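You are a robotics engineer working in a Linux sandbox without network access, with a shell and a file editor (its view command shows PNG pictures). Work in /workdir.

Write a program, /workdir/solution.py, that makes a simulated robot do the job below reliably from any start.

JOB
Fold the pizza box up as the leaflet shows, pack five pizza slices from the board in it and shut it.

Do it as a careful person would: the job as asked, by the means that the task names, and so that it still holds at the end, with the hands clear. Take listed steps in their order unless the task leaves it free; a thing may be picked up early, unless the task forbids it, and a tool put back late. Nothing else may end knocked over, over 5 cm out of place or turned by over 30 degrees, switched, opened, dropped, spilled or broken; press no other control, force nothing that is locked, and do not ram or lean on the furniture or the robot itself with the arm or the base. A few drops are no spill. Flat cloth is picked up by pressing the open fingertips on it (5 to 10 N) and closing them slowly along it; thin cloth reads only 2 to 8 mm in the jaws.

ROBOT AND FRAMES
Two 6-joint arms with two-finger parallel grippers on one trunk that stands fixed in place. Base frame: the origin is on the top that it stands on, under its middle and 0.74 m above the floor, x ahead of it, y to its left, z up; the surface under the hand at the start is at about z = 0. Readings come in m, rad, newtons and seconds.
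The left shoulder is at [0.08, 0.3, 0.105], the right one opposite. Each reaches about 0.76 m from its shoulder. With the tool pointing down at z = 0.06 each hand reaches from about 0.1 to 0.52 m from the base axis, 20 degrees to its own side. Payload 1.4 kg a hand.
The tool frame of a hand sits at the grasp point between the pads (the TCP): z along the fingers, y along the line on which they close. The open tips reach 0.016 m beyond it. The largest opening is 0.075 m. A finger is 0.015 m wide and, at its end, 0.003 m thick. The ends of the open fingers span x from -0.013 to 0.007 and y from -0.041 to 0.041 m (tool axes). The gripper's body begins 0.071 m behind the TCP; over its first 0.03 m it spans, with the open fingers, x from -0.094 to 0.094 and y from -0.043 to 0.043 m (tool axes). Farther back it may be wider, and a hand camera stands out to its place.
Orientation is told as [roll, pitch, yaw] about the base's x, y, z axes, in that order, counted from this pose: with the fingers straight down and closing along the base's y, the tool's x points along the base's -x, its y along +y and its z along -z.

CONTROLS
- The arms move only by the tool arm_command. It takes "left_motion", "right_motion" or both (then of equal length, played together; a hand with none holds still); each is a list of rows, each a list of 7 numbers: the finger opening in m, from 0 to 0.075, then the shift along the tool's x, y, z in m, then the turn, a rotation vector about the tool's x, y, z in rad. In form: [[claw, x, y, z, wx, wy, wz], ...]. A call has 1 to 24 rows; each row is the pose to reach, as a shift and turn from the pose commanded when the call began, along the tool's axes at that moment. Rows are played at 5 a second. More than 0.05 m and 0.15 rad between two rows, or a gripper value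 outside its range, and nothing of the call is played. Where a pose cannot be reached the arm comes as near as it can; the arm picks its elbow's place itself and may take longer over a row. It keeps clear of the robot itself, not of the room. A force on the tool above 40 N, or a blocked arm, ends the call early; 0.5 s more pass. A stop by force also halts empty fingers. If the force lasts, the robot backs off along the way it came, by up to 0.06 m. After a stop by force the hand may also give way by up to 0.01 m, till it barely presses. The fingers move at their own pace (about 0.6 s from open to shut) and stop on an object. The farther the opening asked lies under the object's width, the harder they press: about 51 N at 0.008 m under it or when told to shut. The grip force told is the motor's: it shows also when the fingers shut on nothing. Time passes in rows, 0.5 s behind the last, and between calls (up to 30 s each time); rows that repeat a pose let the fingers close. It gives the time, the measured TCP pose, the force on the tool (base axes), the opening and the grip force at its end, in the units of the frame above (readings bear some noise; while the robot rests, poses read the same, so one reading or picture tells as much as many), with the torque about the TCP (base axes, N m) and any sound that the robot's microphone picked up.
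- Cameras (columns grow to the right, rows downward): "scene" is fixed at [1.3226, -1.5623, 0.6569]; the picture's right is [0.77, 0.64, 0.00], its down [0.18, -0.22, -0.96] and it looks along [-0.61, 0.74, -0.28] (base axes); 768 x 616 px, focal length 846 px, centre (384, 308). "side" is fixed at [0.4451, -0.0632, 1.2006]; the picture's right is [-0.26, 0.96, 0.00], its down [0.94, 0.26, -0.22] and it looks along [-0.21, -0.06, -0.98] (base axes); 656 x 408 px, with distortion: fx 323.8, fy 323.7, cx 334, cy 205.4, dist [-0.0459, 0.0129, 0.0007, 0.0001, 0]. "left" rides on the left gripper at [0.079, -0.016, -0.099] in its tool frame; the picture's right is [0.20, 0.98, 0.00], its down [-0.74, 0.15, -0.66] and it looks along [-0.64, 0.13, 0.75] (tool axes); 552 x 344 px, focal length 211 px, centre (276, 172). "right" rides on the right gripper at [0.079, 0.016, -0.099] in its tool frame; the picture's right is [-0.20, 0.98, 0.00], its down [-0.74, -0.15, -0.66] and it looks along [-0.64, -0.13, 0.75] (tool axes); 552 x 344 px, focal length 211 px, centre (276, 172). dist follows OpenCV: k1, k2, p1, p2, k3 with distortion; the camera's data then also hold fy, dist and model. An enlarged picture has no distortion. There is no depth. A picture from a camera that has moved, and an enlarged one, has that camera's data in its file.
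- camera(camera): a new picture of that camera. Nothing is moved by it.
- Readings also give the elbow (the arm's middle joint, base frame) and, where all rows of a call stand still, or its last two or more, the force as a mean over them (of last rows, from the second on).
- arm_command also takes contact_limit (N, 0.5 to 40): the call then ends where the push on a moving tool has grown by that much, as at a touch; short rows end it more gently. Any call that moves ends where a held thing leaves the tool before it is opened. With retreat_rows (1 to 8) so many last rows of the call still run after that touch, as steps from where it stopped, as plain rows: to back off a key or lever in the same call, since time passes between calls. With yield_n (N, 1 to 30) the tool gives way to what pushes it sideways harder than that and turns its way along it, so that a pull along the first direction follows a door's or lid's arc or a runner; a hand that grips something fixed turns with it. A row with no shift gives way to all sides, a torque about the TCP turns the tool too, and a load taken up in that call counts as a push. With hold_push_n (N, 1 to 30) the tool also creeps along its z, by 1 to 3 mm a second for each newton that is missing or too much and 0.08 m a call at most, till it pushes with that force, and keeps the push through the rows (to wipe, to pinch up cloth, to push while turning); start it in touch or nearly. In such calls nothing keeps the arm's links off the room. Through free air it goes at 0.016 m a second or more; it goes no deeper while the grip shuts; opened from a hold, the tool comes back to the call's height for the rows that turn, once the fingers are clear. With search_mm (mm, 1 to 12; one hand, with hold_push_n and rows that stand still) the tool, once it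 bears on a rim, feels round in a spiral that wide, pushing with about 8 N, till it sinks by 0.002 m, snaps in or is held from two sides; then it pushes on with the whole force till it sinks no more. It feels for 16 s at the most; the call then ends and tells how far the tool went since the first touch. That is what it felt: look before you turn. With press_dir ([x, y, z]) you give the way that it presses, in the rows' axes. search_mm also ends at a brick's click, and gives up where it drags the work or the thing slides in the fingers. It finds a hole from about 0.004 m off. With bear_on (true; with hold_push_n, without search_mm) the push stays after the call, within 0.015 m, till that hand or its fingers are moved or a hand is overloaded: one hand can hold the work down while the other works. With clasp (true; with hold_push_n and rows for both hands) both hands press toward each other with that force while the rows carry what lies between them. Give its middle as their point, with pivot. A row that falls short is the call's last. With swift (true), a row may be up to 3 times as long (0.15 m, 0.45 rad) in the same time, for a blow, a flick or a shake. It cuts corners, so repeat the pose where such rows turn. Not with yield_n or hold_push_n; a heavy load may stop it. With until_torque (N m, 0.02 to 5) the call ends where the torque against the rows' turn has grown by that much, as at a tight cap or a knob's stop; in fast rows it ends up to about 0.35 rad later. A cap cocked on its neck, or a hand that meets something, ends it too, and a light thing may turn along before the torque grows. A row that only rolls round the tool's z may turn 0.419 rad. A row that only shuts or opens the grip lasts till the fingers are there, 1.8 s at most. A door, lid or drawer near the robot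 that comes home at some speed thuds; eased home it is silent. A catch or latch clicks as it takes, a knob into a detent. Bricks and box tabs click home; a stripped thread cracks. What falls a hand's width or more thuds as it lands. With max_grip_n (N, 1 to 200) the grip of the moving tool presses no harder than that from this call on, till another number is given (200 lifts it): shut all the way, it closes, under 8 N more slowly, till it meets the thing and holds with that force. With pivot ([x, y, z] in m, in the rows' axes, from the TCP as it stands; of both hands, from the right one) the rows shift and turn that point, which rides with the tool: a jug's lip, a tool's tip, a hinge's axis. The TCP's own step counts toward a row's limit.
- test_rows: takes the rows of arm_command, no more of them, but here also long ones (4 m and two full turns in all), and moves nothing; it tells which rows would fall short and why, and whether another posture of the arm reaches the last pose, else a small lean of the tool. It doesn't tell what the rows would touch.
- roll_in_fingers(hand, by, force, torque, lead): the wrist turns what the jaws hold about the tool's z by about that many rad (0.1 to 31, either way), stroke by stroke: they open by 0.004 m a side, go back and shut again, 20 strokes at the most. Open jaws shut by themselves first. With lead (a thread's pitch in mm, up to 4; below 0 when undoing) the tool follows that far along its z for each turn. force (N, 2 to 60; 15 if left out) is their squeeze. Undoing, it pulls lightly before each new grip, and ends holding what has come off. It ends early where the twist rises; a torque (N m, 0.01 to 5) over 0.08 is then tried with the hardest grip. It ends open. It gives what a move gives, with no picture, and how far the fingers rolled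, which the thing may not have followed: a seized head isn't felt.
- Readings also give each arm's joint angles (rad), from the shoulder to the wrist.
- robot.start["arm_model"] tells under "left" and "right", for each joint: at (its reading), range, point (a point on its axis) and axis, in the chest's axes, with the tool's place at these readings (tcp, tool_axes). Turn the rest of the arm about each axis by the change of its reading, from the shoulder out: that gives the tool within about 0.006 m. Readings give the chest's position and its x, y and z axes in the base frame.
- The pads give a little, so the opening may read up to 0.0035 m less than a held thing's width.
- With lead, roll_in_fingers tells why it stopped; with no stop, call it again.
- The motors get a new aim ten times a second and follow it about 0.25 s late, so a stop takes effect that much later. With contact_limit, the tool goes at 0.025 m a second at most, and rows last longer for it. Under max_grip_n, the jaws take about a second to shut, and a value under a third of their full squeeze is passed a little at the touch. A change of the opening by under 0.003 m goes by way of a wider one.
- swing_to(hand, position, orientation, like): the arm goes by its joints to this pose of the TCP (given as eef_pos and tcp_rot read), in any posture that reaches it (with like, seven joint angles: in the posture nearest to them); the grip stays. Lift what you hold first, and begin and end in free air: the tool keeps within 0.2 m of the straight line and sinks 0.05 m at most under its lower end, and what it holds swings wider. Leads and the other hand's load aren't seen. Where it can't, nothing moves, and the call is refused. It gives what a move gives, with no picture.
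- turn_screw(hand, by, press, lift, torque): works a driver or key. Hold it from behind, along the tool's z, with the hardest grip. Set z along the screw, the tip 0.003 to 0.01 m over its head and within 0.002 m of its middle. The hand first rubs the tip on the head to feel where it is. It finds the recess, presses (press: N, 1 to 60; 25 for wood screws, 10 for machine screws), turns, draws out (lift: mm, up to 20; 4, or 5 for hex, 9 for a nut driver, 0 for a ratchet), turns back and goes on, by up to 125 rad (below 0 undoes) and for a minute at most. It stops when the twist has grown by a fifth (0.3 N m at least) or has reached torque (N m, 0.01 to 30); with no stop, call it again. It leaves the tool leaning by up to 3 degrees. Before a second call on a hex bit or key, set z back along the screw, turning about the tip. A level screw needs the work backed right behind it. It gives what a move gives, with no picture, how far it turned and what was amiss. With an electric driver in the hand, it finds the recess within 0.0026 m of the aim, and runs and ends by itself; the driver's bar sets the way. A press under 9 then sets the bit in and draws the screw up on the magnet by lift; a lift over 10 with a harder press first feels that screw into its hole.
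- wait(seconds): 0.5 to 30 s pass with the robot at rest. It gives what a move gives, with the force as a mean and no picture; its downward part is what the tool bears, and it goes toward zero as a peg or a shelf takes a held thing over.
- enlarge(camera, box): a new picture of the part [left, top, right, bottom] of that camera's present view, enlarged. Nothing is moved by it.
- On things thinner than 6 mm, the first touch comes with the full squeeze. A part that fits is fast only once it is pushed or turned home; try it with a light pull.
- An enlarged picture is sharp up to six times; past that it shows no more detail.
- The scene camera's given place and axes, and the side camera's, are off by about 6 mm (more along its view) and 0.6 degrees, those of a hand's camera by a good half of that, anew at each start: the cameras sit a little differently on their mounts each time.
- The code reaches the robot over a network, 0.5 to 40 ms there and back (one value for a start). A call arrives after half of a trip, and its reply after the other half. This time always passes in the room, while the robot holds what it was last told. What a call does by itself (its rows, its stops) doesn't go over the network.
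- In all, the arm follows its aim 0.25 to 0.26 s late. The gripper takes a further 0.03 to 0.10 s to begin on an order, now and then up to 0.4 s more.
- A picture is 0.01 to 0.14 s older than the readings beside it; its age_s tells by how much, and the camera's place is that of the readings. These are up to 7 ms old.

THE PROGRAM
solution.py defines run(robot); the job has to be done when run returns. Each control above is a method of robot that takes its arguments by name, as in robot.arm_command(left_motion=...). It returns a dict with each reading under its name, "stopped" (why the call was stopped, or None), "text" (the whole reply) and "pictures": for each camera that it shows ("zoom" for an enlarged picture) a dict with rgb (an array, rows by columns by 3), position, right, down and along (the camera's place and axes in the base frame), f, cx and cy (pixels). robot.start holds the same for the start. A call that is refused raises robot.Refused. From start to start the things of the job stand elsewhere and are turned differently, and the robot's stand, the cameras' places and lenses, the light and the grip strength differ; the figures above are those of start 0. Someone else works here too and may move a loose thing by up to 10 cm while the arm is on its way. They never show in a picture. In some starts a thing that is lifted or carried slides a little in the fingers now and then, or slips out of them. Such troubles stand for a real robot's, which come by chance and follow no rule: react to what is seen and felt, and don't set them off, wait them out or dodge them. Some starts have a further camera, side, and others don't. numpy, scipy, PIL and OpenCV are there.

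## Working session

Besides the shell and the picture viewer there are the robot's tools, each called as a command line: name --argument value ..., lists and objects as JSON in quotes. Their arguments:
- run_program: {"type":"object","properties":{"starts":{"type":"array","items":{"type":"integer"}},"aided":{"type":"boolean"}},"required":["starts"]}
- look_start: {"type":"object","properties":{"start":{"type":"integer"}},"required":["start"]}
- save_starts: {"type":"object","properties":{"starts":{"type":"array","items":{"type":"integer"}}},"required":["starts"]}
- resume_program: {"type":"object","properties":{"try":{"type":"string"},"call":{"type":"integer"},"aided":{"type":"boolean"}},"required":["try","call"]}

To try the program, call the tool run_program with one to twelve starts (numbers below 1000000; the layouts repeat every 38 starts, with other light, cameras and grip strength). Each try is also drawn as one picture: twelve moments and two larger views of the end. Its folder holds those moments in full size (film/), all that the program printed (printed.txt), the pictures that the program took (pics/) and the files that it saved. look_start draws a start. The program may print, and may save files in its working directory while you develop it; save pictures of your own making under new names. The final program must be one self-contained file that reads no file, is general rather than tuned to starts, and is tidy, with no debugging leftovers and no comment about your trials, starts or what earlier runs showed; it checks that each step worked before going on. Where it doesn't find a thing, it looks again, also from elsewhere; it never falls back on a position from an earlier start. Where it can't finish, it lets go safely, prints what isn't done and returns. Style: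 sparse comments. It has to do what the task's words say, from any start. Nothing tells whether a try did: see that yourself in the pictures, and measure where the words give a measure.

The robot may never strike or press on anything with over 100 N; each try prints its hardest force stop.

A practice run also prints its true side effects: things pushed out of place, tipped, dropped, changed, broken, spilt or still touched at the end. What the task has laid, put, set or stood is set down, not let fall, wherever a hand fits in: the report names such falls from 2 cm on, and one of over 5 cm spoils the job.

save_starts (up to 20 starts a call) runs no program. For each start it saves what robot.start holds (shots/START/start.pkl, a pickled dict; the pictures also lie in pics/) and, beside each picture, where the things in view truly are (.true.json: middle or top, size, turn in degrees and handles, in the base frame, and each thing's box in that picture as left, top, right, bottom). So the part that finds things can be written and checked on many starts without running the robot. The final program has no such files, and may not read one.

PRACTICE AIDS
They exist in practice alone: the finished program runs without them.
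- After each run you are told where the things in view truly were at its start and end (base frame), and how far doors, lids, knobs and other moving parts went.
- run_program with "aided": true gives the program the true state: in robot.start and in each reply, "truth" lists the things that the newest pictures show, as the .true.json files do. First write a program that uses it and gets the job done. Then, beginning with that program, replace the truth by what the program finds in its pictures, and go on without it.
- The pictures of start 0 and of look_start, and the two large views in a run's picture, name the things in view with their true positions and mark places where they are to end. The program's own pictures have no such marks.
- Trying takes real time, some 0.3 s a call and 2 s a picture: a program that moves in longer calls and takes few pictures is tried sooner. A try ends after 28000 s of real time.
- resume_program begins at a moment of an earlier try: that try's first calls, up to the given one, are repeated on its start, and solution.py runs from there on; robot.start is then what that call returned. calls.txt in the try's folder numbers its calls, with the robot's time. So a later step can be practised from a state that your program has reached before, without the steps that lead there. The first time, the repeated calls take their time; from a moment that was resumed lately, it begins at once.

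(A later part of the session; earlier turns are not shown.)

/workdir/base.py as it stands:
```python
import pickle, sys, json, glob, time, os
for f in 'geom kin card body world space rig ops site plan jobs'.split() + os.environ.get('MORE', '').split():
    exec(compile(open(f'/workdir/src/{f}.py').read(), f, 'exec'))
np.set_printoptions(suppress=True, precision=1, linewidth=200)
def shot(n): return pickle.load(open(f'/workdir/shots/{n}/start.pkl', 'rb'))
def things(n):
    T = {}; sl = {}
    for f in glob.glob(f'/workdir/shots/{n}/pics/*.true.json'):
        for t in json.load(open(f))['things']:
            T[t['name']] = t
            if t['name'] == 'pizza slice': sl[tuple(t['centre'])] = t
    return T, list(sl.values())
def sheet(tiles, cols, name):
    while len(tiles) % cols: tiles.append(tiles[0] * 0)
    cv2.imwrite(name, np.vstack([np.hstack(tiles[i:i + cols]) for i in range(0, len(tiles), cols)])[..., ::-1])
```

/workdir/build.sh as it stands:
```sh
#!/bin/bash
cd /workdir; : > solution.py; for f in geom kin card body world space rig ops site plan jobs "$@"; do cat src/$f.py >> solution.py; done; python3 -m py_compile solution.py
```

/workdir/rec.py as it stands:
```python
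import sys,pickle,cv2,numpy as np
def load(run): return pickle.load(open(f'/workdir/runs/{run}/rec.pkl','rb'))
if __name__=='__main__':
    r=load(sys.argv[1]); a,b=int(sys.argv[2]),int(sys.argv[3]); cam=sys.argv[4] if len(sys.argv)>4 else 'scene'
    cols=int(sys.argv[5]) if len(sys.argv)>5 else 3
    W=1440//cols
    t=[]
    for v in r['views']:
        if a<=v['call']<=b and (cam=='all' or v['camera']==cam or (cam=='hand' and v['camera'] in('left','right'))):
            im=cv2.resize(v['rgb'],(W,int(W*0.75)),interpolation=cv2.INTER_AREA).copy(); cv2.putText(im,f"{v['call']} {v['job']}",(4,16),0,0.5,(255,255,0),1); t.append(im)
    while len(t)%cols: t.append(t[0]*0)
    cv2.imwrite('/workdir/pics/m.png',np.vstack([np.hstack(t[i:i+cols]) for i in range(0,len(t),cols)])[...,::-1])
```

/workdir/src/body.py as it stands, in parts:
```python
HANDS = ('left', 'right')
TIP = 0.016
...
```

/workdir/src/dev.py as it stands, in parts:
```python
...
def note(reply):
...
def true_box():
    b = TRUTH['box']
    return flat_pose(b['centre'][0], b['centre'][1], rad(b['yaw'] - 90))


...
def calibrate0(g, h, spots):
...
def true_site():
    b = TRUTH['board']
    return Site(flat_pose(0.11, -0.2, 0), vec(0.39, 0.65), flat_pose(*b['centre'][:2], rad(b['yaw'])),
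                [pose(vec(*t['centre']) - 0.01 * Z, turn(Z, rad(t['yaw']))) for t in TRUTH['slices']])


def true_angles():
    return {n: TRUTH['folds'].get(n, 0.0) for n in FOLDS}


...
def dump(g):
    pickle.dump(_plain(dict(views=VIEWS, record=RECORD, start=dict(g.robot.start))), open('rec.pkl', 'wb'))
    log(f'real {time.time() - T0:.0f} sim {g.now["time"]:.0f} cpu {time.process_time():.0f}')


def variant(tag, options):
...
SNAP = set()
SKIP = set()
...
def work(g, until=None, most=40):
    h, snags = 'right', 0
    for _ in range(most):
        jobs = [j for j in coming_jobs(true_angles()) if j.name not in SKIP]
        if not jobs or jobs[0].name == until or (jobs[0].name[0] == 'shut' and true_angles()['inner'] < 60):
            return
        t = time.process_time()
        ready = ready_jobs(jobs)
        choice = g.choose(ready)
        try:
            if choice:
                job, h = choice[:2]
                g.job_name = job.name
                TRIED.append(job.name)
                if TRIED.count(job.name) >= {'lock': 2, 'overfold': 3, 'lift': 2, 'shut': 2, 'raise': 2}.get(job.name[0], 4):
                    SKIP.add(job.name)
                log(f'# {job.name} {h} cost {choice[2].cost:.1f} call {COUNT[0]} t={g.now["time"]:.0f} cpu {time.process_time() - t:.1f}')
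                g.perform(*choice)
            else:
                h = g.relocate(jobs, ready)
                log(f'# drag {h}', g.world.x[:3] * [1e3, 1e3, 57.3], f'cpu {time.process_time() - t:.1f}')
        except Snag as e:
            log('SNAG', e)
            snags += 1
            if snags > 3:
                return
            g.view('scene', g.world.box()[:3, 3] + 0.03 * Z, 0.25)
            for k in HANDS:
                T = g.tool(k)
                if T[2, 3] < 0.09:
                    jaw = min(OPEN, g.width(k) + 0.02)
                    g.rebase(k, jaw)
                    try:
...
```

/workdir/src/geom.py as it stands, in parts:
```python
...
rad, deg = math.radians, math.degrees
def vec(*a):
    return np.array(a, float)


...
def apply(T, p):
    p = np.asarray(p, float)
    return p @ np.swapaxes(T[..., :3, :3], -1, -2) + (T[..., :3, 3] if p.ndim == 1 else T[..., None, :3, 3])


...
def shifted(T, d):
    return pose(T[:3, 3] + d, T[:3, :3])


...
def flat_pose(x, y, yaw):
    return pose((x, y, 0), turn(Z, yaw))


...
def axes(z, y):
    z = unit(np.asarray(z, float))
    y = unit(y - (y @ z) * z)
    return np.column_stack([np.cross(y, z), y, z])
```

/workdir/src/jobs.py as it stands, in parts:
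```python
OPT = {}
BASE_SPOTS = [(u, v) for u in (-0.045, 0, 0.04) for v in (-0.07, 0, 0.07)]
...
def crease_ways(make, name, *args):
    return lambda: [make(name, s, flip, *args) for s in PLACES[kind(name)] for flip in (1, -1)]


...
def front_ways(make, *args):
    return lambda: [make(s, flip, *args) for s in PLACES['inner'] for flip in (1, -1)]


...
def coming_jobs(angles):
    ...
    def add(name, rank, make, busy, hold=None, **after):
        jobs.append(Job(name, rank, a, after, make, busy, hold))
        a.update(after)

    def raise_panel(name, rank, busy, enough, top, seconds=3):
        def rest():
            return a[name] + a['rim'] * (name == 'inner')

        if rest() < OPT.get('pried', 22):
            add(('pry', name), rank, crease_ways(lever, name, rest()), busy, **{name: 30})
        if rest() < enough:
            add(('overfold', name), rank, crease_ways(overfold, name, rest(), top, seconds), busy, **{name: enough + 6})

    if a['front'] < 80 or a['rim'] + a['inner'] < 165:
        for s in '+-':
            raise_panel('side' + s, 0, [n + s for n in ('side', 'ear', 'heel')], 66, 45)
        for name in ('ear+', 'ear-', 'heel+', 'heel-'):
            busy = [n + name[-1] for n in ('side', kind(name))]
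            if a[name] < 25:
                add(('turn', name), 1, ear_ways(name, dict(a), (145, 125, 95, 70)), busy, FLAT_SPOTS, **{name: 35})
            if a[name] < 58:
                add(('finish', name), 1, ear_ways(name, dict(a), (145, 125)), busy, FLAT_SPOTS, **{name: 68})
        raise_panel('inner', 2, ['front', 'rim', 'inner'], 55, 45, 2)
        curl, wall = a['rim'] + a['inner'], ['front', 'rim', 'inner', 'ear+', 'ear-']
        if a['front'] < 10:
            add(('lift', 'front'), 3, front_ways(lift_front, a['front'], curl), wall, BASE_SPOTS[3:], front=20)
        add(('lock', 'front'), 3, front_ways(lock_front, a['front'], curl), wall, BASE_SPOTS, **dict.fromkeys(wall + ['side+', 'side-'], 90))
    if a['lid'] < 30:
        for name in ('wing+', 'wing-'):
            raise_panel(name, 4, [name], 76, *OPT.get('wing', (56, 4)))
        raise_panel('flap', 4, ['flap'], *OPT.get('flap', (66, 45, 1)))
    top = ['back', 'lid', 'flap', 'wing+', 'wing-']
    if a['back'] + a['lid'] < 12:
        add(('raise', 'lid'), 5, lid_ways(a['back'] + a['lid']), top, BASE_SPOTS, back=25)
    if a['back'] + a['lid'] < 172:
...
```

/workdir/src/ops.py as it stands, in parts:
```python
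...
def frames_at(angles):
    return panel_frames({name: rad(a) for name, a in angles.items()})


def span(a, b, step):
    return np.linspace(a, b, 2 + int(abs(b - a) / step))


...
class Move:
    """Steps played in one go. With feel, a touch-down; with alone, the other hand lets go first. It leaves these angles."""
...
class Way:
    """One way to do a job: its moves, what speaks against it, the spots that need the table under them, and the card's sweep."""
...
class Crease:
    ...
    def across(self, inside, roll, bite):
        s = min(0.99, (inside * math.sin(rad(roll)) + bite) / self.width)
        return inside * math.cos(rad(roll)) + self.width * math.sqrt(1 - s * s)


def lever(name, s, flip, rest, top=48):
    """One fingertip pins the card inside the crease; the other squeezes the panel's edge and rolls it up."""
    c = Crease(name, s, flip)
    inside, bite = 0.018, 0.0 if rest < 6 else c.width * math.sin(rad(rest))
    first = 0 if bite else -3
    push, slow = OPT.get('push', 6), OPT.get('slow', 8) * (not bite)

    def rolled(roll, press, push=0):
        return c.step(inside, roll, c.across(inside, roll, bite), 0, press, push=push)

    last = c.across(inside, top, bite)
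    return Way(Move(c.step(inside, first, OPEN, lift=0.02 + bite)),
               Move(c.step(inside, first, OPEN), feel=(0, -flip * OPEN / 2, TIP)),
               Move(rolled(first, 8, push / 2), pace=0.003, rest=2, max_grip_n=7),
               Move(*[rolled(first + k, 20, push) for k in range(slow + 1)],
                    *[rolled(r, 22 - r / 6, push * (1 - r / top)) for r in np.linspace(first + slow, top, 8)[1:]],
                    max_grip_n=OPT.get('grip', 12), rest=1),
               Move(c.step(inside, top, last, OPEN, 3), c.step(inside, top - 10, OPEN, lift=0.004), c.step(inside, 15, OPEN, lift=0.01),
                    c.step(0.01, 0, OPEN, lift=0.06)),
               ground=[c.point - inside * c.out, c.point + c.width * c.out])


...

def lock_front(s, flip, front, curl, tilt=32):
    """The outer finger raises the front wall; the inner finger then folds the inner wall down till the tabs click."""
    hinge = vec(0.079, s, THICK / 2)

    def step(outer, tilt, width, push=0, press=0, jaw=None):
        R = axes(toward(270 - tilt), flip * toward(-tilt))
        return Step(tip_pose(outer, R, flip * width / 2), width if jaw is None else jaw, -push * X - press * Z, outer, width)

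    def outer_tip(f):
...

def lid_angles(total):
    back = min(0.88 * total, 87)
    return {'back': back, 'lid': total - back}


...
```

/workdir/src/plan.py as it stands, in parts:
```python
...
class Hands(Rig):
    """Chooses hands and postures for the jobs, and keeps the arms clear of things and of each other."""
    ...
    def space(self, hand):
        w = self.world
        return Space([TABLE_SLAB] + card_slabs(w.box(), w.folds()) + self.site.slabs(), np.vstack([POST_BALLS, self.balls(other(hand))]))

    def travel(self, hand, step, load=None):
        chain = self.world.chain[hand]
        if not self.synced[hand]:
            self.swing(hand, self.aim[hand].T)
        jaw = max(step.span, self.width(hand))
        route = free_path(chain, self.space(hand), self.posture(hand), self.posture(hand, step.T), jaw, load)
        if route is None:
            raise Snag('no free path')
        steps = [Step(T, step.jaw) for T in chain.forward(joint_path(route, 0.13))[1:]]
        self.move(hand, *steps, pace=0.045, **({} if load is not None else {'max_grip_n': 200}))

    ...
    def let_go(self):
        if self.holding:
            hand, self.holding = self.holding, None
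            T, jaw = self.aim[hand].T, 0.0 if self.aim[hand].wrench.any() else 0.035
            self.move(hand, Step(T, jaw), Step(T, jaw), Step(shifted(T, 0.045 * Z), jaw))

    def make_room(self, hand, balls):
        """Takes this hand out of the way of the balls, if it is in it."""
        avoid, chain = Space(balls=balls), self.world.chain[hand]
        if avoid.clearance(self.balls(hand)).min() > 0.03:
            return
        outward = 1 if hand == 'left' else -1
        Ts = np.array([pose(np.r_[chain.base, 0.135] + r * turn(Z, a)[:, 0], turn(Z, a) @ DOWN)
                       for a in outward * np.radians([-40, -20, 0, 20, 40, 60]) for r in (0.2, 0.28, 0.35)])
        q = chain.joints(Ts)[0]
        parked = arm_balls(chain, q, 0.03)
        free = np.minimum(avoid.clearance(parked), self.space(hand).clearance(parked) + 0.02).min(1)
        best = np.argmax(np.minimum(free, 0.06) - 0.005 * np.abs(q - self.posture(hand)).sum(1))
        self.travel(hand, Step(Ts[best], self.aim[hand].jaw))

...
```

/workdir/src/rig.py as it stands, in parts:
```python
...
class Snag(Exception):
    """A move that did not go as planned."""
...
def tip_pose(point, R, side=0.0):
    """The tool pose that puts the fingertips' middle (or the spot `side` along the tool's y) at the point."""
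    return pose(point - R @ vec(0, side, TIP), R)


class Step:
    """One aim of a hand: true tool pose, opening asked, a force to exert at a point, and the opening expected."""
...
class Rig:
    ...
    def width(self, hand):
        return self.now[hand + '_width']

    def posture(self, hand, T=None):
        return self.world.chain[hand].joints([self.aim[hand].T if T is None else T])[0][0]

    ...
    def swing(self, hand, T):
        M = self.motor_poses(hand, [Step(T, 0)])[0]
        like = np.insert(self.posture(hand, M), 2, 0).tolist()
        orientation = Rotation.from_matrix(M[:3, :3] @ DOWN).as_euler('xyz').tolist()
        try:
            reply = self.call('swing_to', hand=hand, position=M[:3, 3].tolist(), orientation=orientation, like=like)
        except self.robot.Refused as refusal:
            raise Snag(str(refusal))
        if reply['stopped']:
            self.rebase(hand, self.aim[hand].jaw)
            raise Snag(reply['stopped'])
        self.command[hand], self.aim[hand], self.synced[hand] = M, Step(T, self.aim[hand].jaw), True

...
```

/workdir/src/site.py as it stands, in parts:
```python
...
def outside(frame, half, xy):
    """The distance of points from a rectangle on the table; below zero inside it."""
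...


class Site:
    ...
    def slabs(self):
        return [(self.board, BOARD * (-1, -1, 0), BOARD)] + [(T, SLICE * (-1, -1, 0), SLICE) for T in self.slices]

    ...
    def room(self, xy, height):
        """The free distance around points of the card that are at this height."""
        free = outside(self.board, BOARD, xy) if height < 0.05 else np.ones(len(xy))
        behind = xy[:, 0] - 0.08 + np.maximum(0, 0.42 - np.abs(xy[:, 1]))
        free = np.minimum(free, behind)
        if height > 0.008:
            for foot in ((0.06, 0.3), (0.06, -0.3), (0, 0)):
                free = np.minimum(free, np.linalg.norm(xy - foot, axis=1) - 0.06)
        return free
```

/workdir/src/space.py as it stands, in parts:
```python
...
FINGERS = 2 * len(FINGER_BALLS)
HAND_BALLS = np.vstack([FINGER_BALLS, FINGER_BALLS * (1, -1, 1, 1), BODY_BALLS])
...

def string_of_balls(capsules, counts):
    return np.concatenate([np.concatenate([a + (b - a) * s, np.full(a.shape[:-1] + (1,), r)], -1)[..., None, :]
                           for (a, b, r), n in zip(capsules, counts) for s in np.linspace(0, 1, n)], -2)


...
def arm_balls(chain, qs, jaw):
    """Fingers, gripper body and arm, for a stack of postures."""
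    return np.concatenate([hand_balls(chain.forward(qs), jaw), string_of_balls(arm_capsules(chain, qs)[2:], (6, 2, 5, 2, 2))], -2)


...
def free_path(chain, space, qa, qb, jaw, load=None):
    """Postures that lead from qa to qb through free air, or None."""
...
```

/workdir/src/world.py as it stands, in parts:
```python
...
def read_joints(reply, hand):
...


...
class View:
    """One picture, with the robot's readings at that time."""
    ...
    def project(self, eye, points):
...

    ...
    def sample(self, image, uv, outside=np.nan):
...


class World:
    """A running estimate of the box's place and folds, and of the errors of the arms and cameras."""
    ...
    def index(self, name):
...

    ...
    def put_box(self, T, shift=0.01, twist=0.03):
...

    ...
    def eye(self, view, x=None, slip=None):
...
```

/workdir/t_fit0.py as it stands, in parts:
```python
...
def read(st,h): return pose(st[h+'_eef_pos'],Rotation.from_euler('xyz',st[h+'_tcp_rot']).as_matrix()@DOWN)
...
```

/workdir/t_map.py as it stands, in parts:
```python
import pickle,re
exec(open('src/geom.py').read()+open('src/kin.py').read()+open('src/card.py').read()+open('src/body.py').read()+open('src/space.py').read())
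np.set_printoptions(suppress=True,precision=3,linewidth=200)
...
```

View /workdir/pics/m.png

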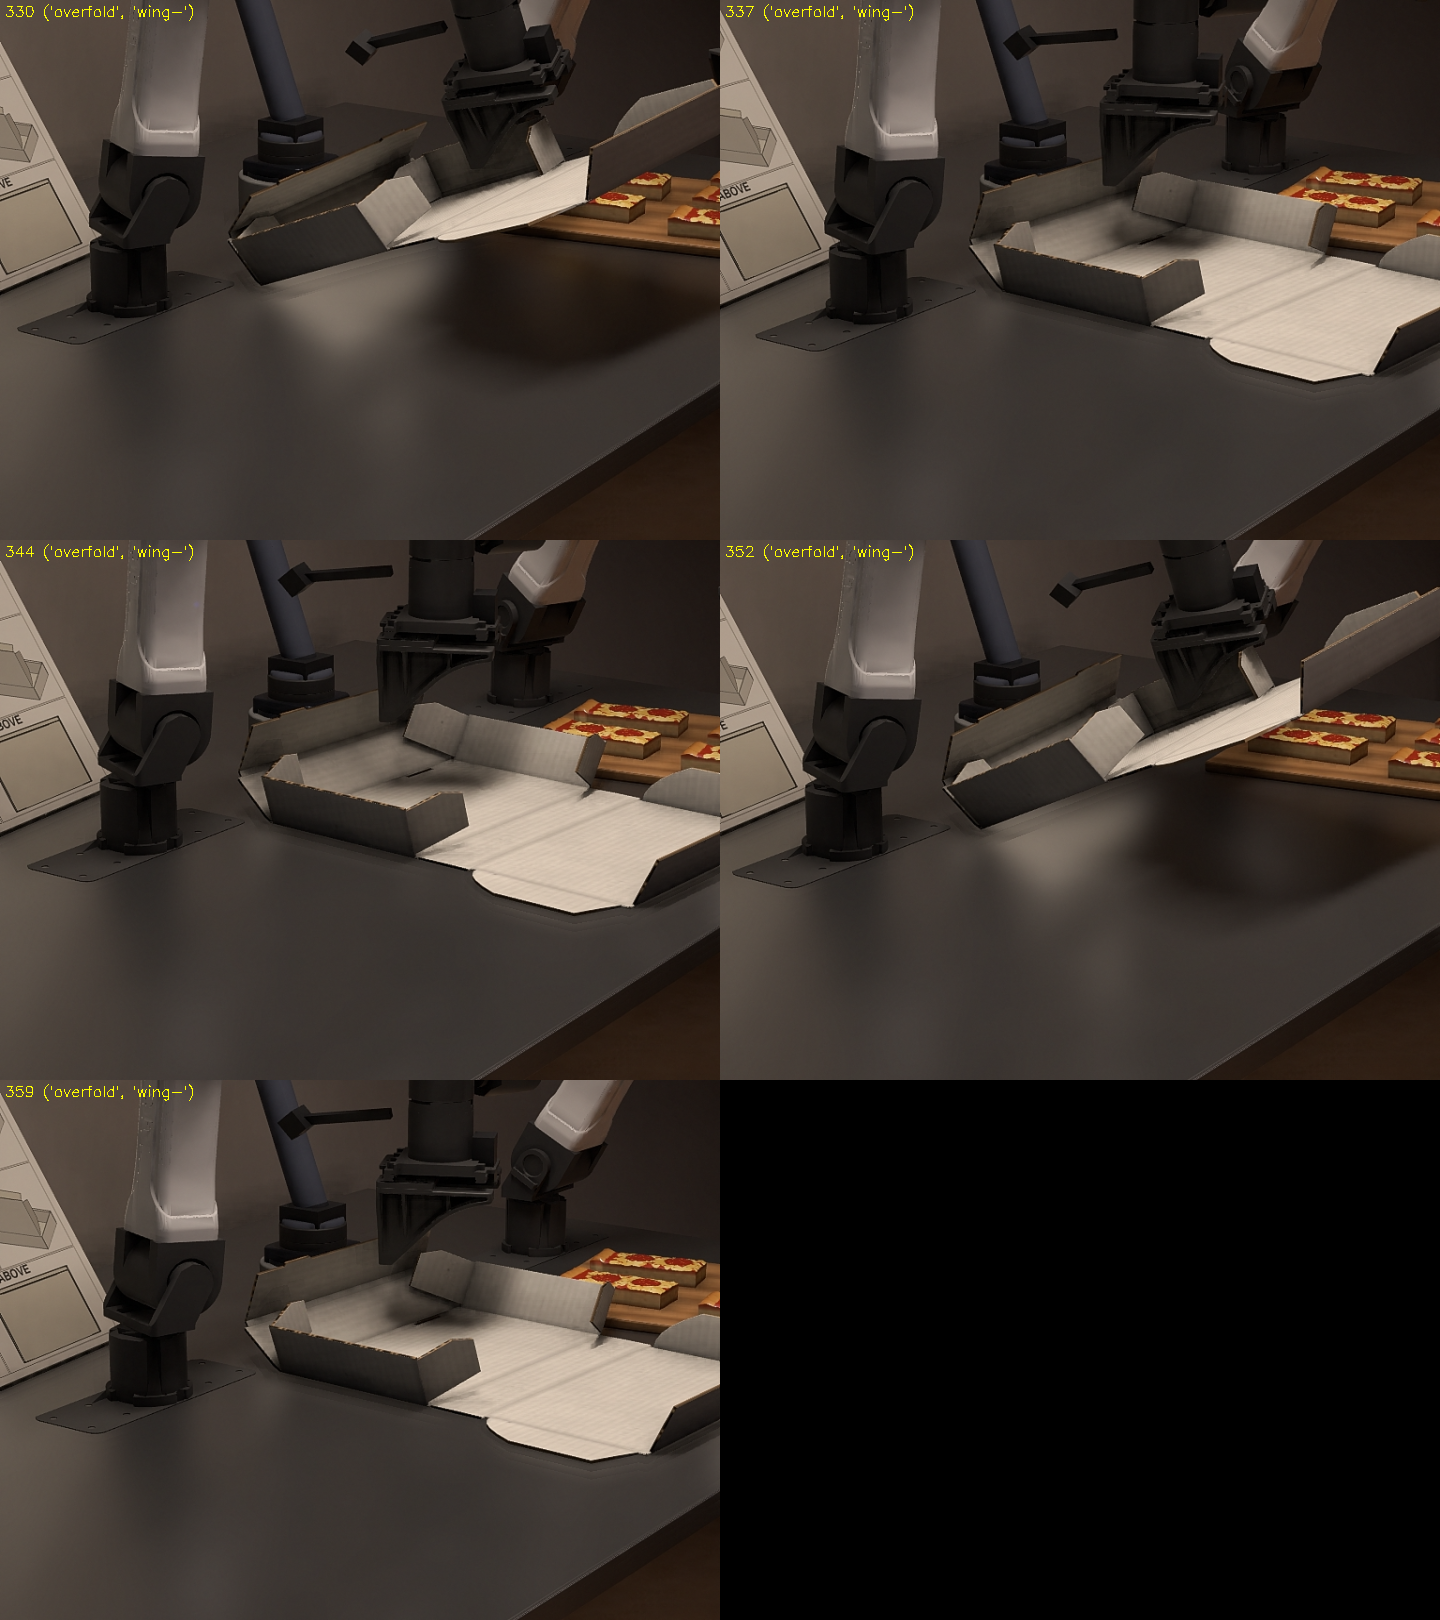

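```bash
cd /workdir; cat > t_calls.py <<'E'
exec(open('base.py').read())
import rec
r=rec.load(sys.argv[1]); a,b=float(sys.argv[2]),float(sys.argv[3])
for c in r['record']:
    rep=c['reply']
    if a<=rep['time']<=b:
        args=c['args']; h='left' if 'left_motion' in args else 'right' if 'right_motion' in args else args.get('hand','right')
        m=np.array(args.get(h+'_motion',[[0]*7]))
        bx=[t for t in rep.get('truth',[]) if t['name']=='pizza box']
        print(round(rep['time'],1),c['name'],h[0],'rows',len(m),'jaw',np.round(m[[0,-1],0]*1e3),'d',np.round(m[-1,1:4]*1e3),{k:v for k,v in args.items() if 'motion' not in k and k not in('like','position','orientation')},'pos',np.round(np.array(rep[h+'_eef_pos'])*1e3),'w',round(rep[h+'_width']*1e3),'F',np.round(rep[h+'_force']),bx and (np.round(np.array(bx[0]['centre'])*1e3),bx[0]['yaw']-90,bx[0]['tilt']),(rep['stopped'] or '')[:40])
E
python3 t_calls.py 032_start153 535 618 | cut -c1-230
```

```text
538.5 arm_command r rows 24 jaw [45. 45.] d [-185.   18.  -44.] {'max_grip_n': 200} pos [ 351. -168.  111.] w 45 F [-1.  0.  1.] (array([ 242., -141.,    2.]), -259.0, 0) 
540.5 arm_command r rows 7 jaw [45. 45.] d [16. 46. 24.] {'max_grip_n': 200} pos [ 366. -124.   85.] w 45 F [-0.  0.  1.] (array([ 242., -141.,    2.]), -259.0, 0) 
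543.8 arm_command r rows 6 jaw [45.  0.] d [ 2.  2. 40.] {'max_grip_n': 40} pos [ 367. -121.   47.] w 2 F [ 2. -0.  6.] (array([ 239., -141.,    2.]), -258.0, 0) 
549.0 arm_command r rows 23 jaw [0. 0.] d [ 104. -187.    1.] {} pos [208.  30.  52.] w 10 F [ 8. 22.  3.] (array([198., -74.,  12.]), -182.0, 7) 
550.5 arm_command r rows 4 jaw [35. 35.] d [  1.  -3. -45.] {} pos [201.  14.  93.] w 36 F [ 6. 14.  3.] (array([195., -78.,  45.]), -184.0, 24) 
551.2 arm_command r rows 1 jaw [35. 35.] d [0. 0. 0.] {} pos [201.  14.  93.] w 36 F [ 5. 15.  2.] (array([195., -78.,  45.]), -184.0, 24) 
557.3 arm_command r rows 4 jaw [45. 45.] d [-80.  70.  -1.] {'max_grip_n': 200} pos [221.  40.  89.] w 45 F [-2. -2. -1.] (array([200., -70.,   8.]), -182.0, 3) 
560.6 arm_command r rows 6 jaw [45.  0.] d [ 0.  3. 40.] {'max_grip_n': 40} pos [219.  41.  50.] w 0 F [-1. -1. -0.] (array([200., -75.,   2.]), -183.0, 0) 
562.8 arm_command r rows 8 jaw [0. 0.] d [  73. -100.    6.] {} pos [134. -55.  49.] w 0 F [1. 2. 1.] (array([201., -73.,   2.]), -183.0, 0) 
564.3 arm_command r rows 4 jaw [35. 35.] d [  1.  -3. -45.] {} pos [136. -51.  89.] w 35 F [ 0.  1. -1.] (array([200., -72.,   2.]), -183.0, 0) 
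565.0 arm_command r rows 1 jaw [35. 35.] d [0. 0. 0.] {} pos [134. -55.  90.] w 35 F [ 0.  0. -1.] (array([200., -72.,   2.]), -183.0, 0) 
571.3 arm_command r rows 5 jaw [45. 45.] d [-115.   55.   -0.] {'max_grip_n': 200} pos [219.  44.  87.] w 45 F [-1. -3. -1.] (array([200., -72.,   2.]), -183.0, 0) 
574.6 arm_command r rows 6 jaw [45.  0.] d [ 0.  3. 40.] {'max_grip_n': 40} pos [217.  47.  50.] w 0 F [ 0. -0.  0.] (array([201., -74.,   2.]), -184.0, 0) 
577.0 arm_command r rows 9 jaw [0. 0.] d [  56. -118.    7.] {} pos [150. -71.  51.] w 0 F [1. 3. 0.] (array([201., -74.,   2.]), -184.0, 0) 
578.5 arm_command r rows 4 jaw [35. 35.] d [  1.  -3. -45.] {} pos [155. -65.  91.] w 35 F [ 0. -0. -1.] (array([201., -74.,   2.]), -184.0, 0) 
579.3 arm_command r rows 1 jaw [35. 35.] d [0. 0. 0.] {} pos [152. -69.  93.] w 35 F [ 0.  1. -2.] (array([201., -74.,   2.]), -184.0, 0) 
585.3 arm_command l rows 3 jaw [50. 50.] d [ 21. 123.  -2.] {'max_grip_n': 200} pos [412. 295. 134.] w 50 F [-1.  0. -1.] (array([201., -74.,   2.]), -184.0, 0) 
586.9 arm_command r rows 5 jaw [45. 45.] d [-117.   84.    1.] {'max_grip_n': 200} pos [223.  58.  86.] w 45 F [-1. -3.  0.] (array([201., -74.,   2.]), -184.0, 0) 
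588.6 arm_command r rows 6 jaw [45.  0.] d [  0. -11.  37.] {'max_grip_n': 40} pos [219.  45.  46.] w 4 F [2. 3. 2.] (array([203., -73.,   2.]), -185.0, 0) 
591.0 arm_command r rows 8 jaw [0. 0.] d [ 56. -98.   5.] {} pos [193.  35.  53.] w 12 F [ 7. 22.  4.] (array([195., -70.,  19.]), -180.0, 11) 
592.3 arm_command r rows 4 jaw [35. 35.] d [  1.  -3. -45.] {} pos [187.  18.  92.] w 36 F [ 6. 15.  2.] (array([192., -75.,  53.]), -182.0, 28) 
593.0 arm_command r rows 1 jaw [35. 35.] d [0. 0. 0.] {} pos [188.  17.  93.] w 36 F [ 5. 15.  3.] (array([192., -75.,  53.]), -182.0, 29) 
599.3 arm_command r rows 4 jaw [45. 45.] d [-88.  62.  -0.] {'max_grip_n': 200} pos [210.  44.  88.] w 45 F [-2. -2. -1.] (array([199., -66.,   2.]), -180.0, 0) 
602.6 arm_command r rows 6 jaw [45.  0.] d [ 0.  3. 40.] {'max_grip_n': 40} pos [210.  45.  49.] w 0 F [-1. -0.  1.] (array([201., -71.,   2.]), -181.0, 0) 
604.8 arm_command r rows 8 jaw [0. 0.] d [ 76. -99.   5.] {} pos [125. -52.  49.] w 0 F [ 2.  3. -1.] (array([201., -71.,   2.]), -181.0, 0) 
606.3 arm_command r rows 4 jaw [35. 35.] d [  1.  -3. -45.] {} pos [128. -47.  90.] w 35 F [ 0. -0. -1.] (array([194., -68.,   2.]), -183.0, 0) 
607.0 arm_command r rows 1 jaw [35. 35.] d [0. 0. 0.] {} pos [127. -51.  92.] w 35 F [ 1.  0. -1.] (array([194., -68.,   2.]), -183.0, 0) 
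613.5 arm_command r rows 5 jaw [45. 45.] d [-124.   64.    2.] {'max_grip_n': 200} pos [208.  62.  86.] w 45 F [-1. -3. -1.] (array([194., -68.,   2.]), -183.0, 0) 
615.2 arm_command r rows 6 jaw [45.  0.] d [  0. -10.  38.] {'max_grip_n': 40} pos [208.  50.  47.] w 6 F [1. 0. 1.] (array([195., -72.,   2.]), -183.0, 0) 
617.9 arm_command r rows 9 jaw [0. 0.] d [  56. -118.    7.] {} pos [190.  43.  64.] w 12 F [1. 5. 3.] (array([190., -68.,  23.]), -181.0, 13) stopped in row 9 (right hand): the arm w
```

```bash
cd /workdir; cat > t_arms.py <<'E'
exec(open('base.py').read())
import rec
for run in sorted(glob.glob('runs/03[1-9]_*/rec.pkl')):
    r=pickle.load(open(run,'rb')); w=World(r['start'])
    out=[]
    for c in r['record']:
        rep=c['reply']
        B={h:arm_balls(w.chain[h],read_joints(rep,h),rep[h+'_width']) for h in HANDS}
        d=np.linalg.norm(B['left'][:,None,:3]-B['right'][None,:,:3],axis=2)-B['left'][:,None,3]-B['right'][None,:,3]
        i,j=np.unravel_index(d.argmin(),d.shape)
        bad=[k+str(v)[:90] for k,v in rep.items() if 'out of reach' in k]
        if d.min()<0.03 or bad: out.append((round(rep['time']),round(d.min()*1e3),int(i),int(j),*bad))
    print(run,out[:14])
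print(len(HAND_BALLS),FINGERS)
E
python3 t_arms.py
cat > t_plate.py <<'E'
exec(open('base.py').read())
res=0.001
xs=np.arange(0.2,-0.1,-res); ys=np.arange(0.5,-0.5,-res)
P=np.stack([*np.meshgrid(xs,ys,indexing='ij'),np.full((len(xs),len(ys)),0.005)],-1)
tiles=[]
for n,c in ((1,'scene'),(1,'side'),(7,'scene'),(7,'side')):
    s=shot(n); w=World(s)
    v=View(c,s['pictures'][c],s)
    uv,d=v.project(w.eye(v),P)
    im=np.clip(np.nan_to_num(v.sample(v.rgb.astype(np.float32),uv))*2.0,0,255).astype(np.uint8)
    for x in (0,0.05,0.1): im[int((0.2-x)/res),::6]=(255,255,0)
    for y in (-0.4,-0.3,-0.2,0,0.2,0.3,0.4): im[::6,int((0.5-y)/res)]=(255,255,0)
    tiles.append(im)
sheet(tiles,1,'pics/m.png')
E
python3 t_plate.py
```

```text
runs/031_start1/rec.pkl [(182, 27, 68, 58), (182, 28, 68, 58), (185, 28, 68, 58), (247, 22, 68, 55), (248, 20, 68, 55), (250, 22, 68, 55), (255, 23, 68, 55), (258, 22, 68, 55), (259, 22, 68, 55), (263, -3, 68, 58), (276, 16, 51, 29), (278, 15, 51, 30), (289, 28, 68, 68), (362, 25, 0, 51)]
runs/031_start115/rec.pkl [(236, 7, 68, 58), (250, 17, 51, 29), (251, 14, 51, 30)]
runs/031_start39/rec.pkl [(175, 29, 68, 58), (176, 30, 68, 58), (237, 28, 68, 55), (238, 26, 68, 55), (240, 27, 68, 55), (245, 29, 68, 55), (248, 27, 68, 55), (249, 27, 68, 55), (253, 8, 68, 58), (266, 20, 51, 29), (267, 14, 51, 29), (355, 9, 68, 62), (356, 10, 68, 62), (359, 22, 68, 62)]
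runs/031_start77/rec.pkl [(211, 29, 68, 54), (212, 29, 68, 54), (219, 22, 68, 55), (252, 27, 68, 55), (254, 25, 68, 55), (255, 26, 68, 55), (260, 26, 68, 55), (263, 26, 68, 55), (264, 26, 68, 55), (268, 10, 68, 58)]
runs/032_start1/rec.pkl [(212, 28, 63, 64), (220, 29, 59, 68), (223, 7, 59, 68, 'right hand out of reach, approached as far as the arm canrow 2 (row 2: the arm would meet the other arm; short by 0.009 m and 0.0 rad)'), (224, 12, 58, 68, 'left hand out of reach, approached as far as the arm canrow 4 (row 4: the arm would meet the other arm; short by 0.007 m and 0.017 rad)'), (225, 12, 58, 68), (228, 12, 58, 68)]
runs/032_start115/rec.pkl [(293, 25, 68, 55), (294, 23, 68, 55), (295, 25, 68, 55), (301, 25, 68, 55), (304, 24, 68, 55), (305, 24, 68, 55), (307, -1, 68, 58)]
runs/032_start153/rec.pkl [(278, 29, 68, 55), (290, 10, 68, 58), (367, 22, 68, 59), (413, 13, 15, 45), (417, 16, 68, 68), (419, 29, 68, 68), (422, 18, 68, 68), (571, 27, 51, 68), (575, 29, 51, 68)]
runs/032_start39/rec.pkl [(386, 20, 68, 59)]
runs/032_start77/rec.pkl [(325, 30, 68, 55), (334, 30, 68, 55), (335, 30, 68, 55), (337, 11, 68, 58)]
52 30
```

View /workdir/pics/m.png

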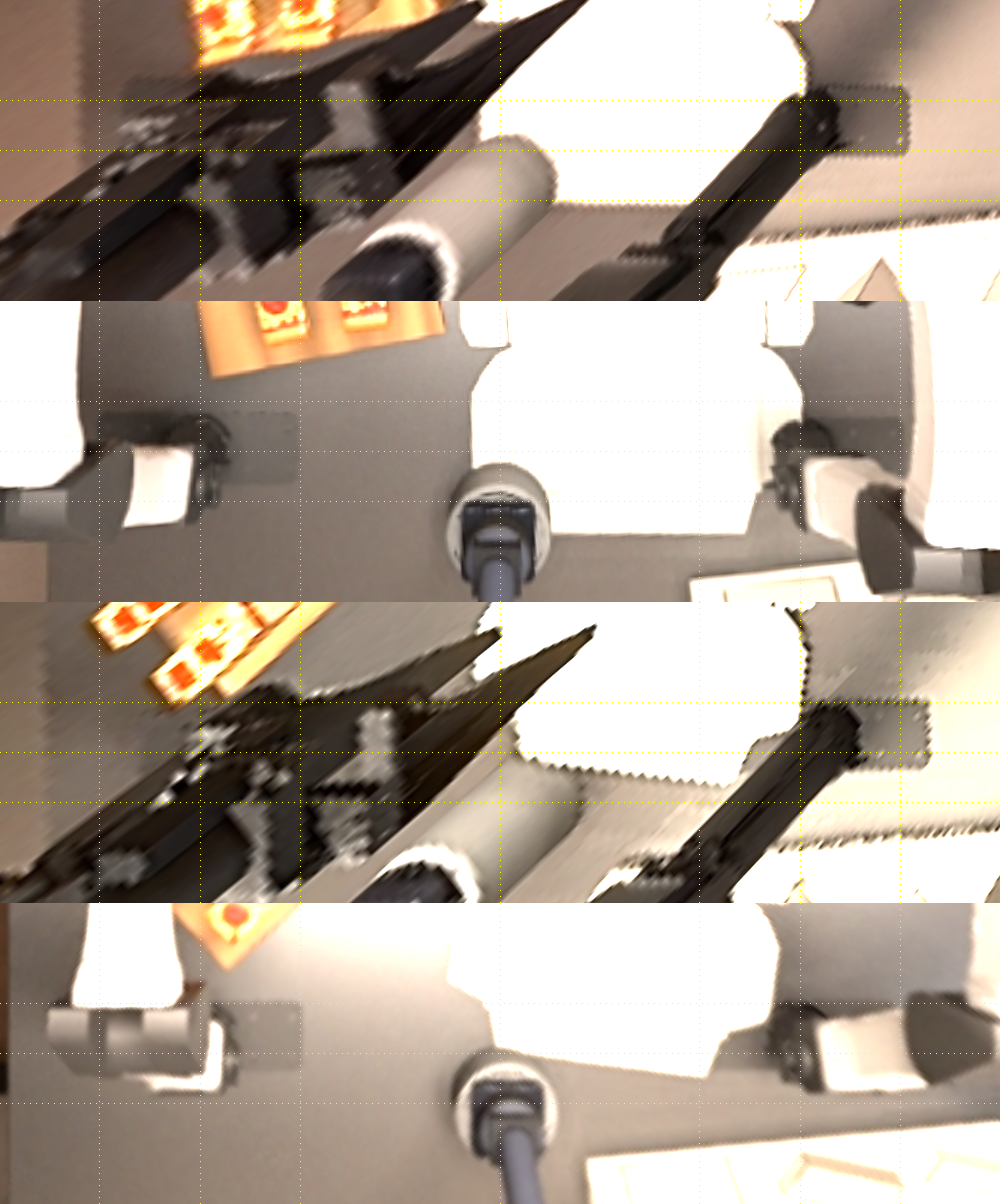

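```bash
cd /workdir; python3 - <<'E'
import re
def sub(path, a, b):
    s=open(path).read(); assert a in s,(path,a); open(path,'w').write(s.replace(a,b,1))
s=open('src/ops.py').read()
i=s.index('def lock_front'); j=s.index('def lid_angles')
s=s[:i]+'''def lock_front(s, flip, front, curl):
    """The leading fingertip pushes the front wall up and rides the inner wall down; the other backs the front wall."""
    def spot(f, c, reach):
        rim = min(c, 95)
        return apply(frames_at({'front': f, 'rim': rim, 'inner': c - rim})['inner'], (0.1348 + reach, s, 0))

    def step(tip, width, push=0, press=0, jaw=None):
        return Step(tip_pose(tip, axes(-Z, flip * X), -flip * width / 2), width if jaw is None else jaw, -push * X - press * Z, tip, width)

    def pinching(c):
        tip = spot(90, c, np.interp(c, (125, 180), (reach, 0.036)))
        return step(tip, 0.0805 - tip[0], OPT.get('back', 5), 6)

    wide, reach = 0.062, OPT.get('reach', 0.027)
    start = spot(front, curl, reach) + 0.004 * Z
    start[0] = max(start[0], spot(front, curl, 0.05)[0]) + 0.02
    top = max(curl + 15, 85)
    rising = [step(spot(front + k * (88 - front), curl + k * (top - curl), reach) + 0.002 * X, wide, OPT.get('shove', 7) * (1 - 0.8 * k), 6 * k)
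              for k in np.linspace(0, 1, 9)]
    home = spot(90, 180, 0.036)
    return Way(Move(step(start + 0.04 * Z, wide)),
               Move(step(start, wide), rest=1),
               Move(*rising, pace=0.008, rest=1, max_grip_n=200),
               Move(step(spot(88, max(top + 5, 125), reach), wide, 1, 8), pace=0.004, rest=1),
               Move(pinching(128), rest=2),
               Move(*map(pinching, span(128, 160, 8)[1:]), rest=1),
               Move(pinching(168), step(home, 0.01, OPT.get('back', 5), 4, 0), rest=5),
               Move(step(home, 0.01, 10, 6, 0), rest=3),
               Move(step(home, 0.01, jaw=0), *[step(home - 0.012 * X + z * Z, 0.034) for z in (0, 0, 0, 0.055)]),
               ground=[vec(0.07, s, 0)])


'''+s[j:]
open('src/ops.py','w').write(s)
sub('src/ops.py',"""    inside, bite = 0.018, 0.0 if rest < 6 else c.width * math.sin(rad(rest))
""","""    bite = 0.0 if rest < 6 else c.width * math.sin(rad(rest))
    inside = min(OPT.get('inside', 0.028), 0.067 - c.width * math.cos(rad(rest)))
""")
sub('src/ops.py',"return c.step(inside, roll, c.across(inside, roll, bite), 0, press, push=push)",
 "return c.step(inside, roll, c.across(inside, roll, bite), 0, press, 0.003 * math.sin(rad(max(0, roll))), push)")
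sub('src/jobs.py',"""        if rest() < OPT.get('pried', 22):
            add(('pry', name), rank, crease_ways(lever, name, rest()), busy, **{name: 30})
        if rest() < enough:""","""        if rest() < (40 if top else enough):
            add(('pry', name), rank, crease_ways(lever, name, rest()), busy, **{name: 45 if top else enough + 6})
        if rest() < enough:""")
sub('src/jobs.py',"('side', 'ear', 'heel')], 66, 45)","('side', 'ear', 'heel')], *OPT.get('side', (66, 45)))")
sub('src/jobs.py',"['front', 'rim', 'inner'], 55, 45, 2)","['front', 'rim', 'inner'], OPT.get('curl', 50), 0)")
sub('src/jobs.py',"front_ways(lift_front, a['front'], curl)","front_ways(lift_front, a['front'], curl, OPT.get('lift', 50))")
sub('src/jobs.py',"wall, BASE_SPOTS, **dict","wall, BASE_SPOTS + [(-0.105, v) for v in (-0.06, 0, 0.06)], **dict")
sub('src/jobs.py',"        if a['front'] < 10:","        if a['front'] < OPT.get('lifted', 10):")
sub('src/space.py',"def string_of_balls(capsules, counts):","def string_of_balls(capsules, counts, extra=0.0):")
sub('src/space.py',"(1,), r)], -1)","(1,), r + extra)], -1)")
sub('src/space.py',"(6, 2, 5, 2, 2))], -2)","(6, 2, 5, 2, 2), 0.006)], -2)")
sub('src/site.py',"""            for foot in ((0.06, 0.3), (0.06, -0.3), (0, 0)):
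                free = np.minimum(free, np.linalg.norm(xy - foot, axis=1) - 0.06)""","""            for foot, half in FEET:
                free = np.minimum(free, outside(foot, half, xy))""")
sub('src/site.py',"SLICE = ","FEET = [(flat_pose(0.06, y, 0), vec(0.042, 0.102, 0.05)) for y in (0.3, -0.3)] + [(np.eye(4), vec(0.055, 0.055, 0.07))]\nSLICE = ")
sub('src/site.py',"for T in self.slices]","for T in self.slices] + [\n            (foot, half * (-1, -1, 0), half) for foot, half in FEET[:2]]")
sub('src/site.py',"if height > 0.008:","if height > 0.0045:")
sub('src/plan.py',"""            self.swing(hand, self.aim[hand].T)
        jaw""","""            self.swing(hand, self.aim[hand].T)
        jaw""")
sub('src/rig.py',"""        except self.robot.Refused as refusal:
            raise Snag(str(refusal))""","""        except self.robot.Refused:
            return""")
sub('src/plan.py',"Step(T, jaw), Step(T, jaw), Step(shifted(T, 0.045 * Z), jaw))","*[Step(T, jaw)] * 3, Step(shifted(T, 0.045 * Z), jaw))")
sub('src/dev.py',"if snags > 3:","if 'no place' in str(e):\n                SKIP.add(ready[0].name)\n            if snags > 7:")
sub('src/dev.py',"{'lock': 2, 'overfold': 3, 'lift': 2, 'shut': 2, 'raise': 2}.get(job.name[0], 4)","{'lock': 3, 'overfold': 3, 'lift': 2, 'shut': 2, 'raise': 2}.get(job.name[0], 5)")
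sub('src/dev.py',"(jobs[0].name[0] == 'shut' and true_angles()['inner'] < 60)","(jobs[0].rank > 3 and true_angles()['inner'] + true_angles()['rim'] < 160)")
E
cat > src/e18.py <<'E'


def run(robot):
    note(robot.start)
    variant('e19a', [dict(), dict(side=(78, 56), flap=(55, 30, 1)), dict(lift=62, flap=(76, 56, 4)),
                     dict(side=(78, 56), curl=60, reach=0.022), dict(shove=4, back=3, inside=0.024, flap=(55, 30, 1)),
                     dict(side=(78, 56), reach=0.032, shove=9), dict(lifted=-5, curl=22, side=(78, 56)), dict(curl=40, back=8, wing=(70, 45, 3))])
    g = Hands(robot)
    w = g.world
    g.site = true_site()
    w.put_box(true_box())
    try:
        calibrate0(g, 'right', [((0.05, -0.1, 0.09), 0, (10, 0)), ((0.08, 0.0, 0.08), 80, (10, 0)), ((0.0, -0.1, 0.08), -80, (0, 20)),
                                ((0.1, 0.1, 0.08), 0, (25, 0))])
        calibrate0(g, 'left', [((0.0, 0.1, 0.09), 0, (10, 0)), ((0.05, 0.08, 0.08), 80, (25, 0)), ((-0.05, 0.1, 0.08), -80, (10, 20)),
                               ((0.05, 0.0, 0.08), 0, (35, 0))])
        SNAP.update(['lock', 'shut', 'raise'])
        work(g, None, 45)
    finally:
        dump(g)
E
time python3 fake.py 1 2>&1 | tail -40; cat > t_lock.py <<'E'
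exec(open('base.py').read())
for f,c in ((20,60),(0,25),(55,100)):
    w=lock_front(0,1,f,c)
    print(f,c)
    for m in w.moves: print('  ',[(tuple(np.round(apply(s.T,(0,-s.span/2,TIP))[[0,2]]*1e3).astype(int).tolist()),round(s.span*1e3)) for s in m.steps])
E
python3 t_lock.py
```

```text
# drag right [ 278. -193.   91.] cpu 20.1
  hold l tip=40,70,3 w=0 e=-0,0,0 F=0,0,0 g=0 
('turn', 'heel-') right cost 0.2 t=141 cpu 10.0
('finish', 'heel-') right cost 0.2 t=152 cpu 3.6
  hold l tip=155,-60,3 w=0 e=-0,-0,-0 F=0,0,0 g=0 
('turn', 'ear+') right cost 0.2 t=172 cpu 6.7
('finish', 'ear+') right cost 0.2 t=184 cpu 3.4
('pry', 'inner') right cost 0.0 t=198 cpu 4.7
  hold r tip=0,-0,3 w=0 e=-0,0,0 F=0,0,0 g=0 
('lift', 'front') left cost 0.0 t=210 cpu 4.6
  hold r tip=-105,-60,3 w=0 e=-0,0,-0 F=0,0,0 g=0 
('lock', 'front') left cost 0.0 t=236 cpu 7.3
('pry', 'wing-') right cost 0.0 t=248 cpu 3.0
('overfold', 'wing-') right cost 0.0 t=261 cpu 0.5
('pry', 'flap') right cost 0.0 t=274 cpu 3.4
('overfold', 'flap') right cost 0.0 t=283 cpu 0.2
  hold r tip=-0,-127,28 w=0 e=-0,0,-0 F=0,0,0 g=0 
# drag right [ 198. -173. -159.] cpu 8.9
('pry', 'wing+') right cost 0.9 t=314 cpu 2.9
  hold r tip=-0,-127,29 w=0 e=-0,-0,-0 F=0,0,0 g=0 
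# drag right [ 338. -273.  -69.] cpu 6.3
('overfold', 'wing+') right cost 0.0 t=344 cpu 3.8
  hold r tip=0,126,28 w=0 e=0,0,-0 F=0,0,0 g=0 
# drag right [ 338. -153.  121.] cpu 8.9
  hold l tip=40,-70,3 w=0 e=-0,0,0 F=0,0,0 g=0 
('raise', 'lid') right cost 0.8 t=383 cpu 5.3
  hold r tip=76,-0,29 w=0 e=-0,-0,-0 F=0,0,0 g=0 
# drag right [ 338. -153.  111.] cpu 9.6
  hold l tip=76,70,28 w=0 e=-0,0,0 F=0,0,0 g=0 
Traceback (most recent call last):
  File "/workdir/fake.py", line 68, in <module>
    go(int(sys.argv[1]))
    ~~^^^^^^^^^^^^^^^^^^
  File "/workdir/fake.py", line 59, in go
    g.perform(*choice)
    ~~~~~~~~~^^^^^^^^^
  File "<string>", line 196, in perform
  File "<string>", line 171, in make_room
  File "<string>", line 87, in travel
Snag: no free path
20 60
   [((156, 95), 62)]
   [((156, 55), 62)]
   [((134, 51), 62), ((125, 59), 62), ((114, 64), 62), ((103, 68), 62), ((91, 69), 62), ((80, 69), 62), ((69, 66), 62), ((58, 62), 62), ((49, 56), 62)]
   [((51, 37), 62)]
   [((50, 34), 31)]
   [((51, 31), 30), ((52, 28), 28), ((54, 25), 26), ((57, 22), 24), ((60, 20), 21)]
   [((64, 17), 17), ((71, 14), 10)]
   [((71, 14), 10)]
   [((71, 14), 10), ((59, 14), 34), ((59, 14), 34), ((59, 14), 34), ((59, 69), 34)]
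0 25
   [((200, 58), 62)]
   [((200, 18), 62)]
   [((161, 14), 62), ((155, 33), 62), ((144, 49), 62), ((129, 61), 62), ((113, 69), 62), ((95, 72), 62), ((78, 71), 62), ((62, 65), 62), ((49, 56), 62)]
   [((51, 37), 62)]
   [((50, 34), 31)]
   [((51, 31), 30), ((52, 28), 28), ((54, 25), 26), ((57, 22), 24), ((60, 20), 21)]
   [((64, 17), 17), ((71, 14), 10)]
   [((71, 14), 10)]
   [((71, 14), 10), ((59, 14), 34), ((59, 14), 34), ((59, 14), 34), ((59, 69), 34)]
55 100
   [((98, 102), 62)]
   [((98, 62), 62)]
   [((80, 58), 62), ((75, 57), 62), ((71, 55), 62), ((67, 54), 62), ((63, 52), 62), ((60, 49), 62), ((56, 47), 62), ((53, 44), 62), ((51, 41), 62)]
   [((51, 37), 62)]
   [((50, 34), 31)]
   [((51, 31), 30), ((52, 28), 28), ((54, 25), 26), ((57, 22), 24), ((60, 20), 21)]
   [((64, 17), 17), ((71, 14), 10)]
   [((71, 14), 10)]
   [((71, 14), 10), ((59, 14), 34), ((59, 14), 34), ((59, 14), 34), ((59, 69), 34)]
real	2m40.937s
user	2m40.826s
sys	0m0.227s
```

```bash
cd /workdir; python3 - <<'E'
def sub(path, a, b):
    s=open(path).read(); assert a in s,(path,a); open(path,'w').write(s.replace(a,b,1))
sub('src/plan.py',"""        best = np.argmax(np.minimum(free, 0.06) - 0.005 * np.abs(q - self.posture(hand)).sum(1))
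        self.travel(hand, Step(Ts[best], self.aim[hand].jaw))""","""        for best in np.argsort(0.005 * np.abs(q - self.posture(hand)).sum(1) - np.minimum(free, 0.06))[:5]:
            if self.route(hand, Step(Ts[best], self.aim[hand].jaw)):
                return self.travel(hand, Step(Ts[best], self.aim[hand].jaw))""")
sub('src/plan.py',"""    def travel(self, hand, step, load=None):
        chain = self.world.chain[hand]
        if not self.synced[hand]:
            self.swing(hand, self.aim[hand].T)
        jaw = max(step.span, self.width(hand))
        route = free_path(chain, self.space(hand), self.posture(hand), self.posture(hand, step.T), jaw, load)
""","""    def route(self, hand, step, load=None):
        jaw = max(step.span, self.width(hand))
        return free_path(self.world.chain[hand], self.space(hand), self.posture(hand), self.posture(hand, step.T), jaw, load)

    def travel(self, hand, step, load=None):
        chain = self.world.chain[hand]
        if not self.synced[hand]:
            self.swing(hand, self.aim[hand].T)
        route = self.route(hand, step, load)
""")
E
./build.sh dbg dev e18; export OMP_NUM_THREADS=1
```

```text
(no output)
```

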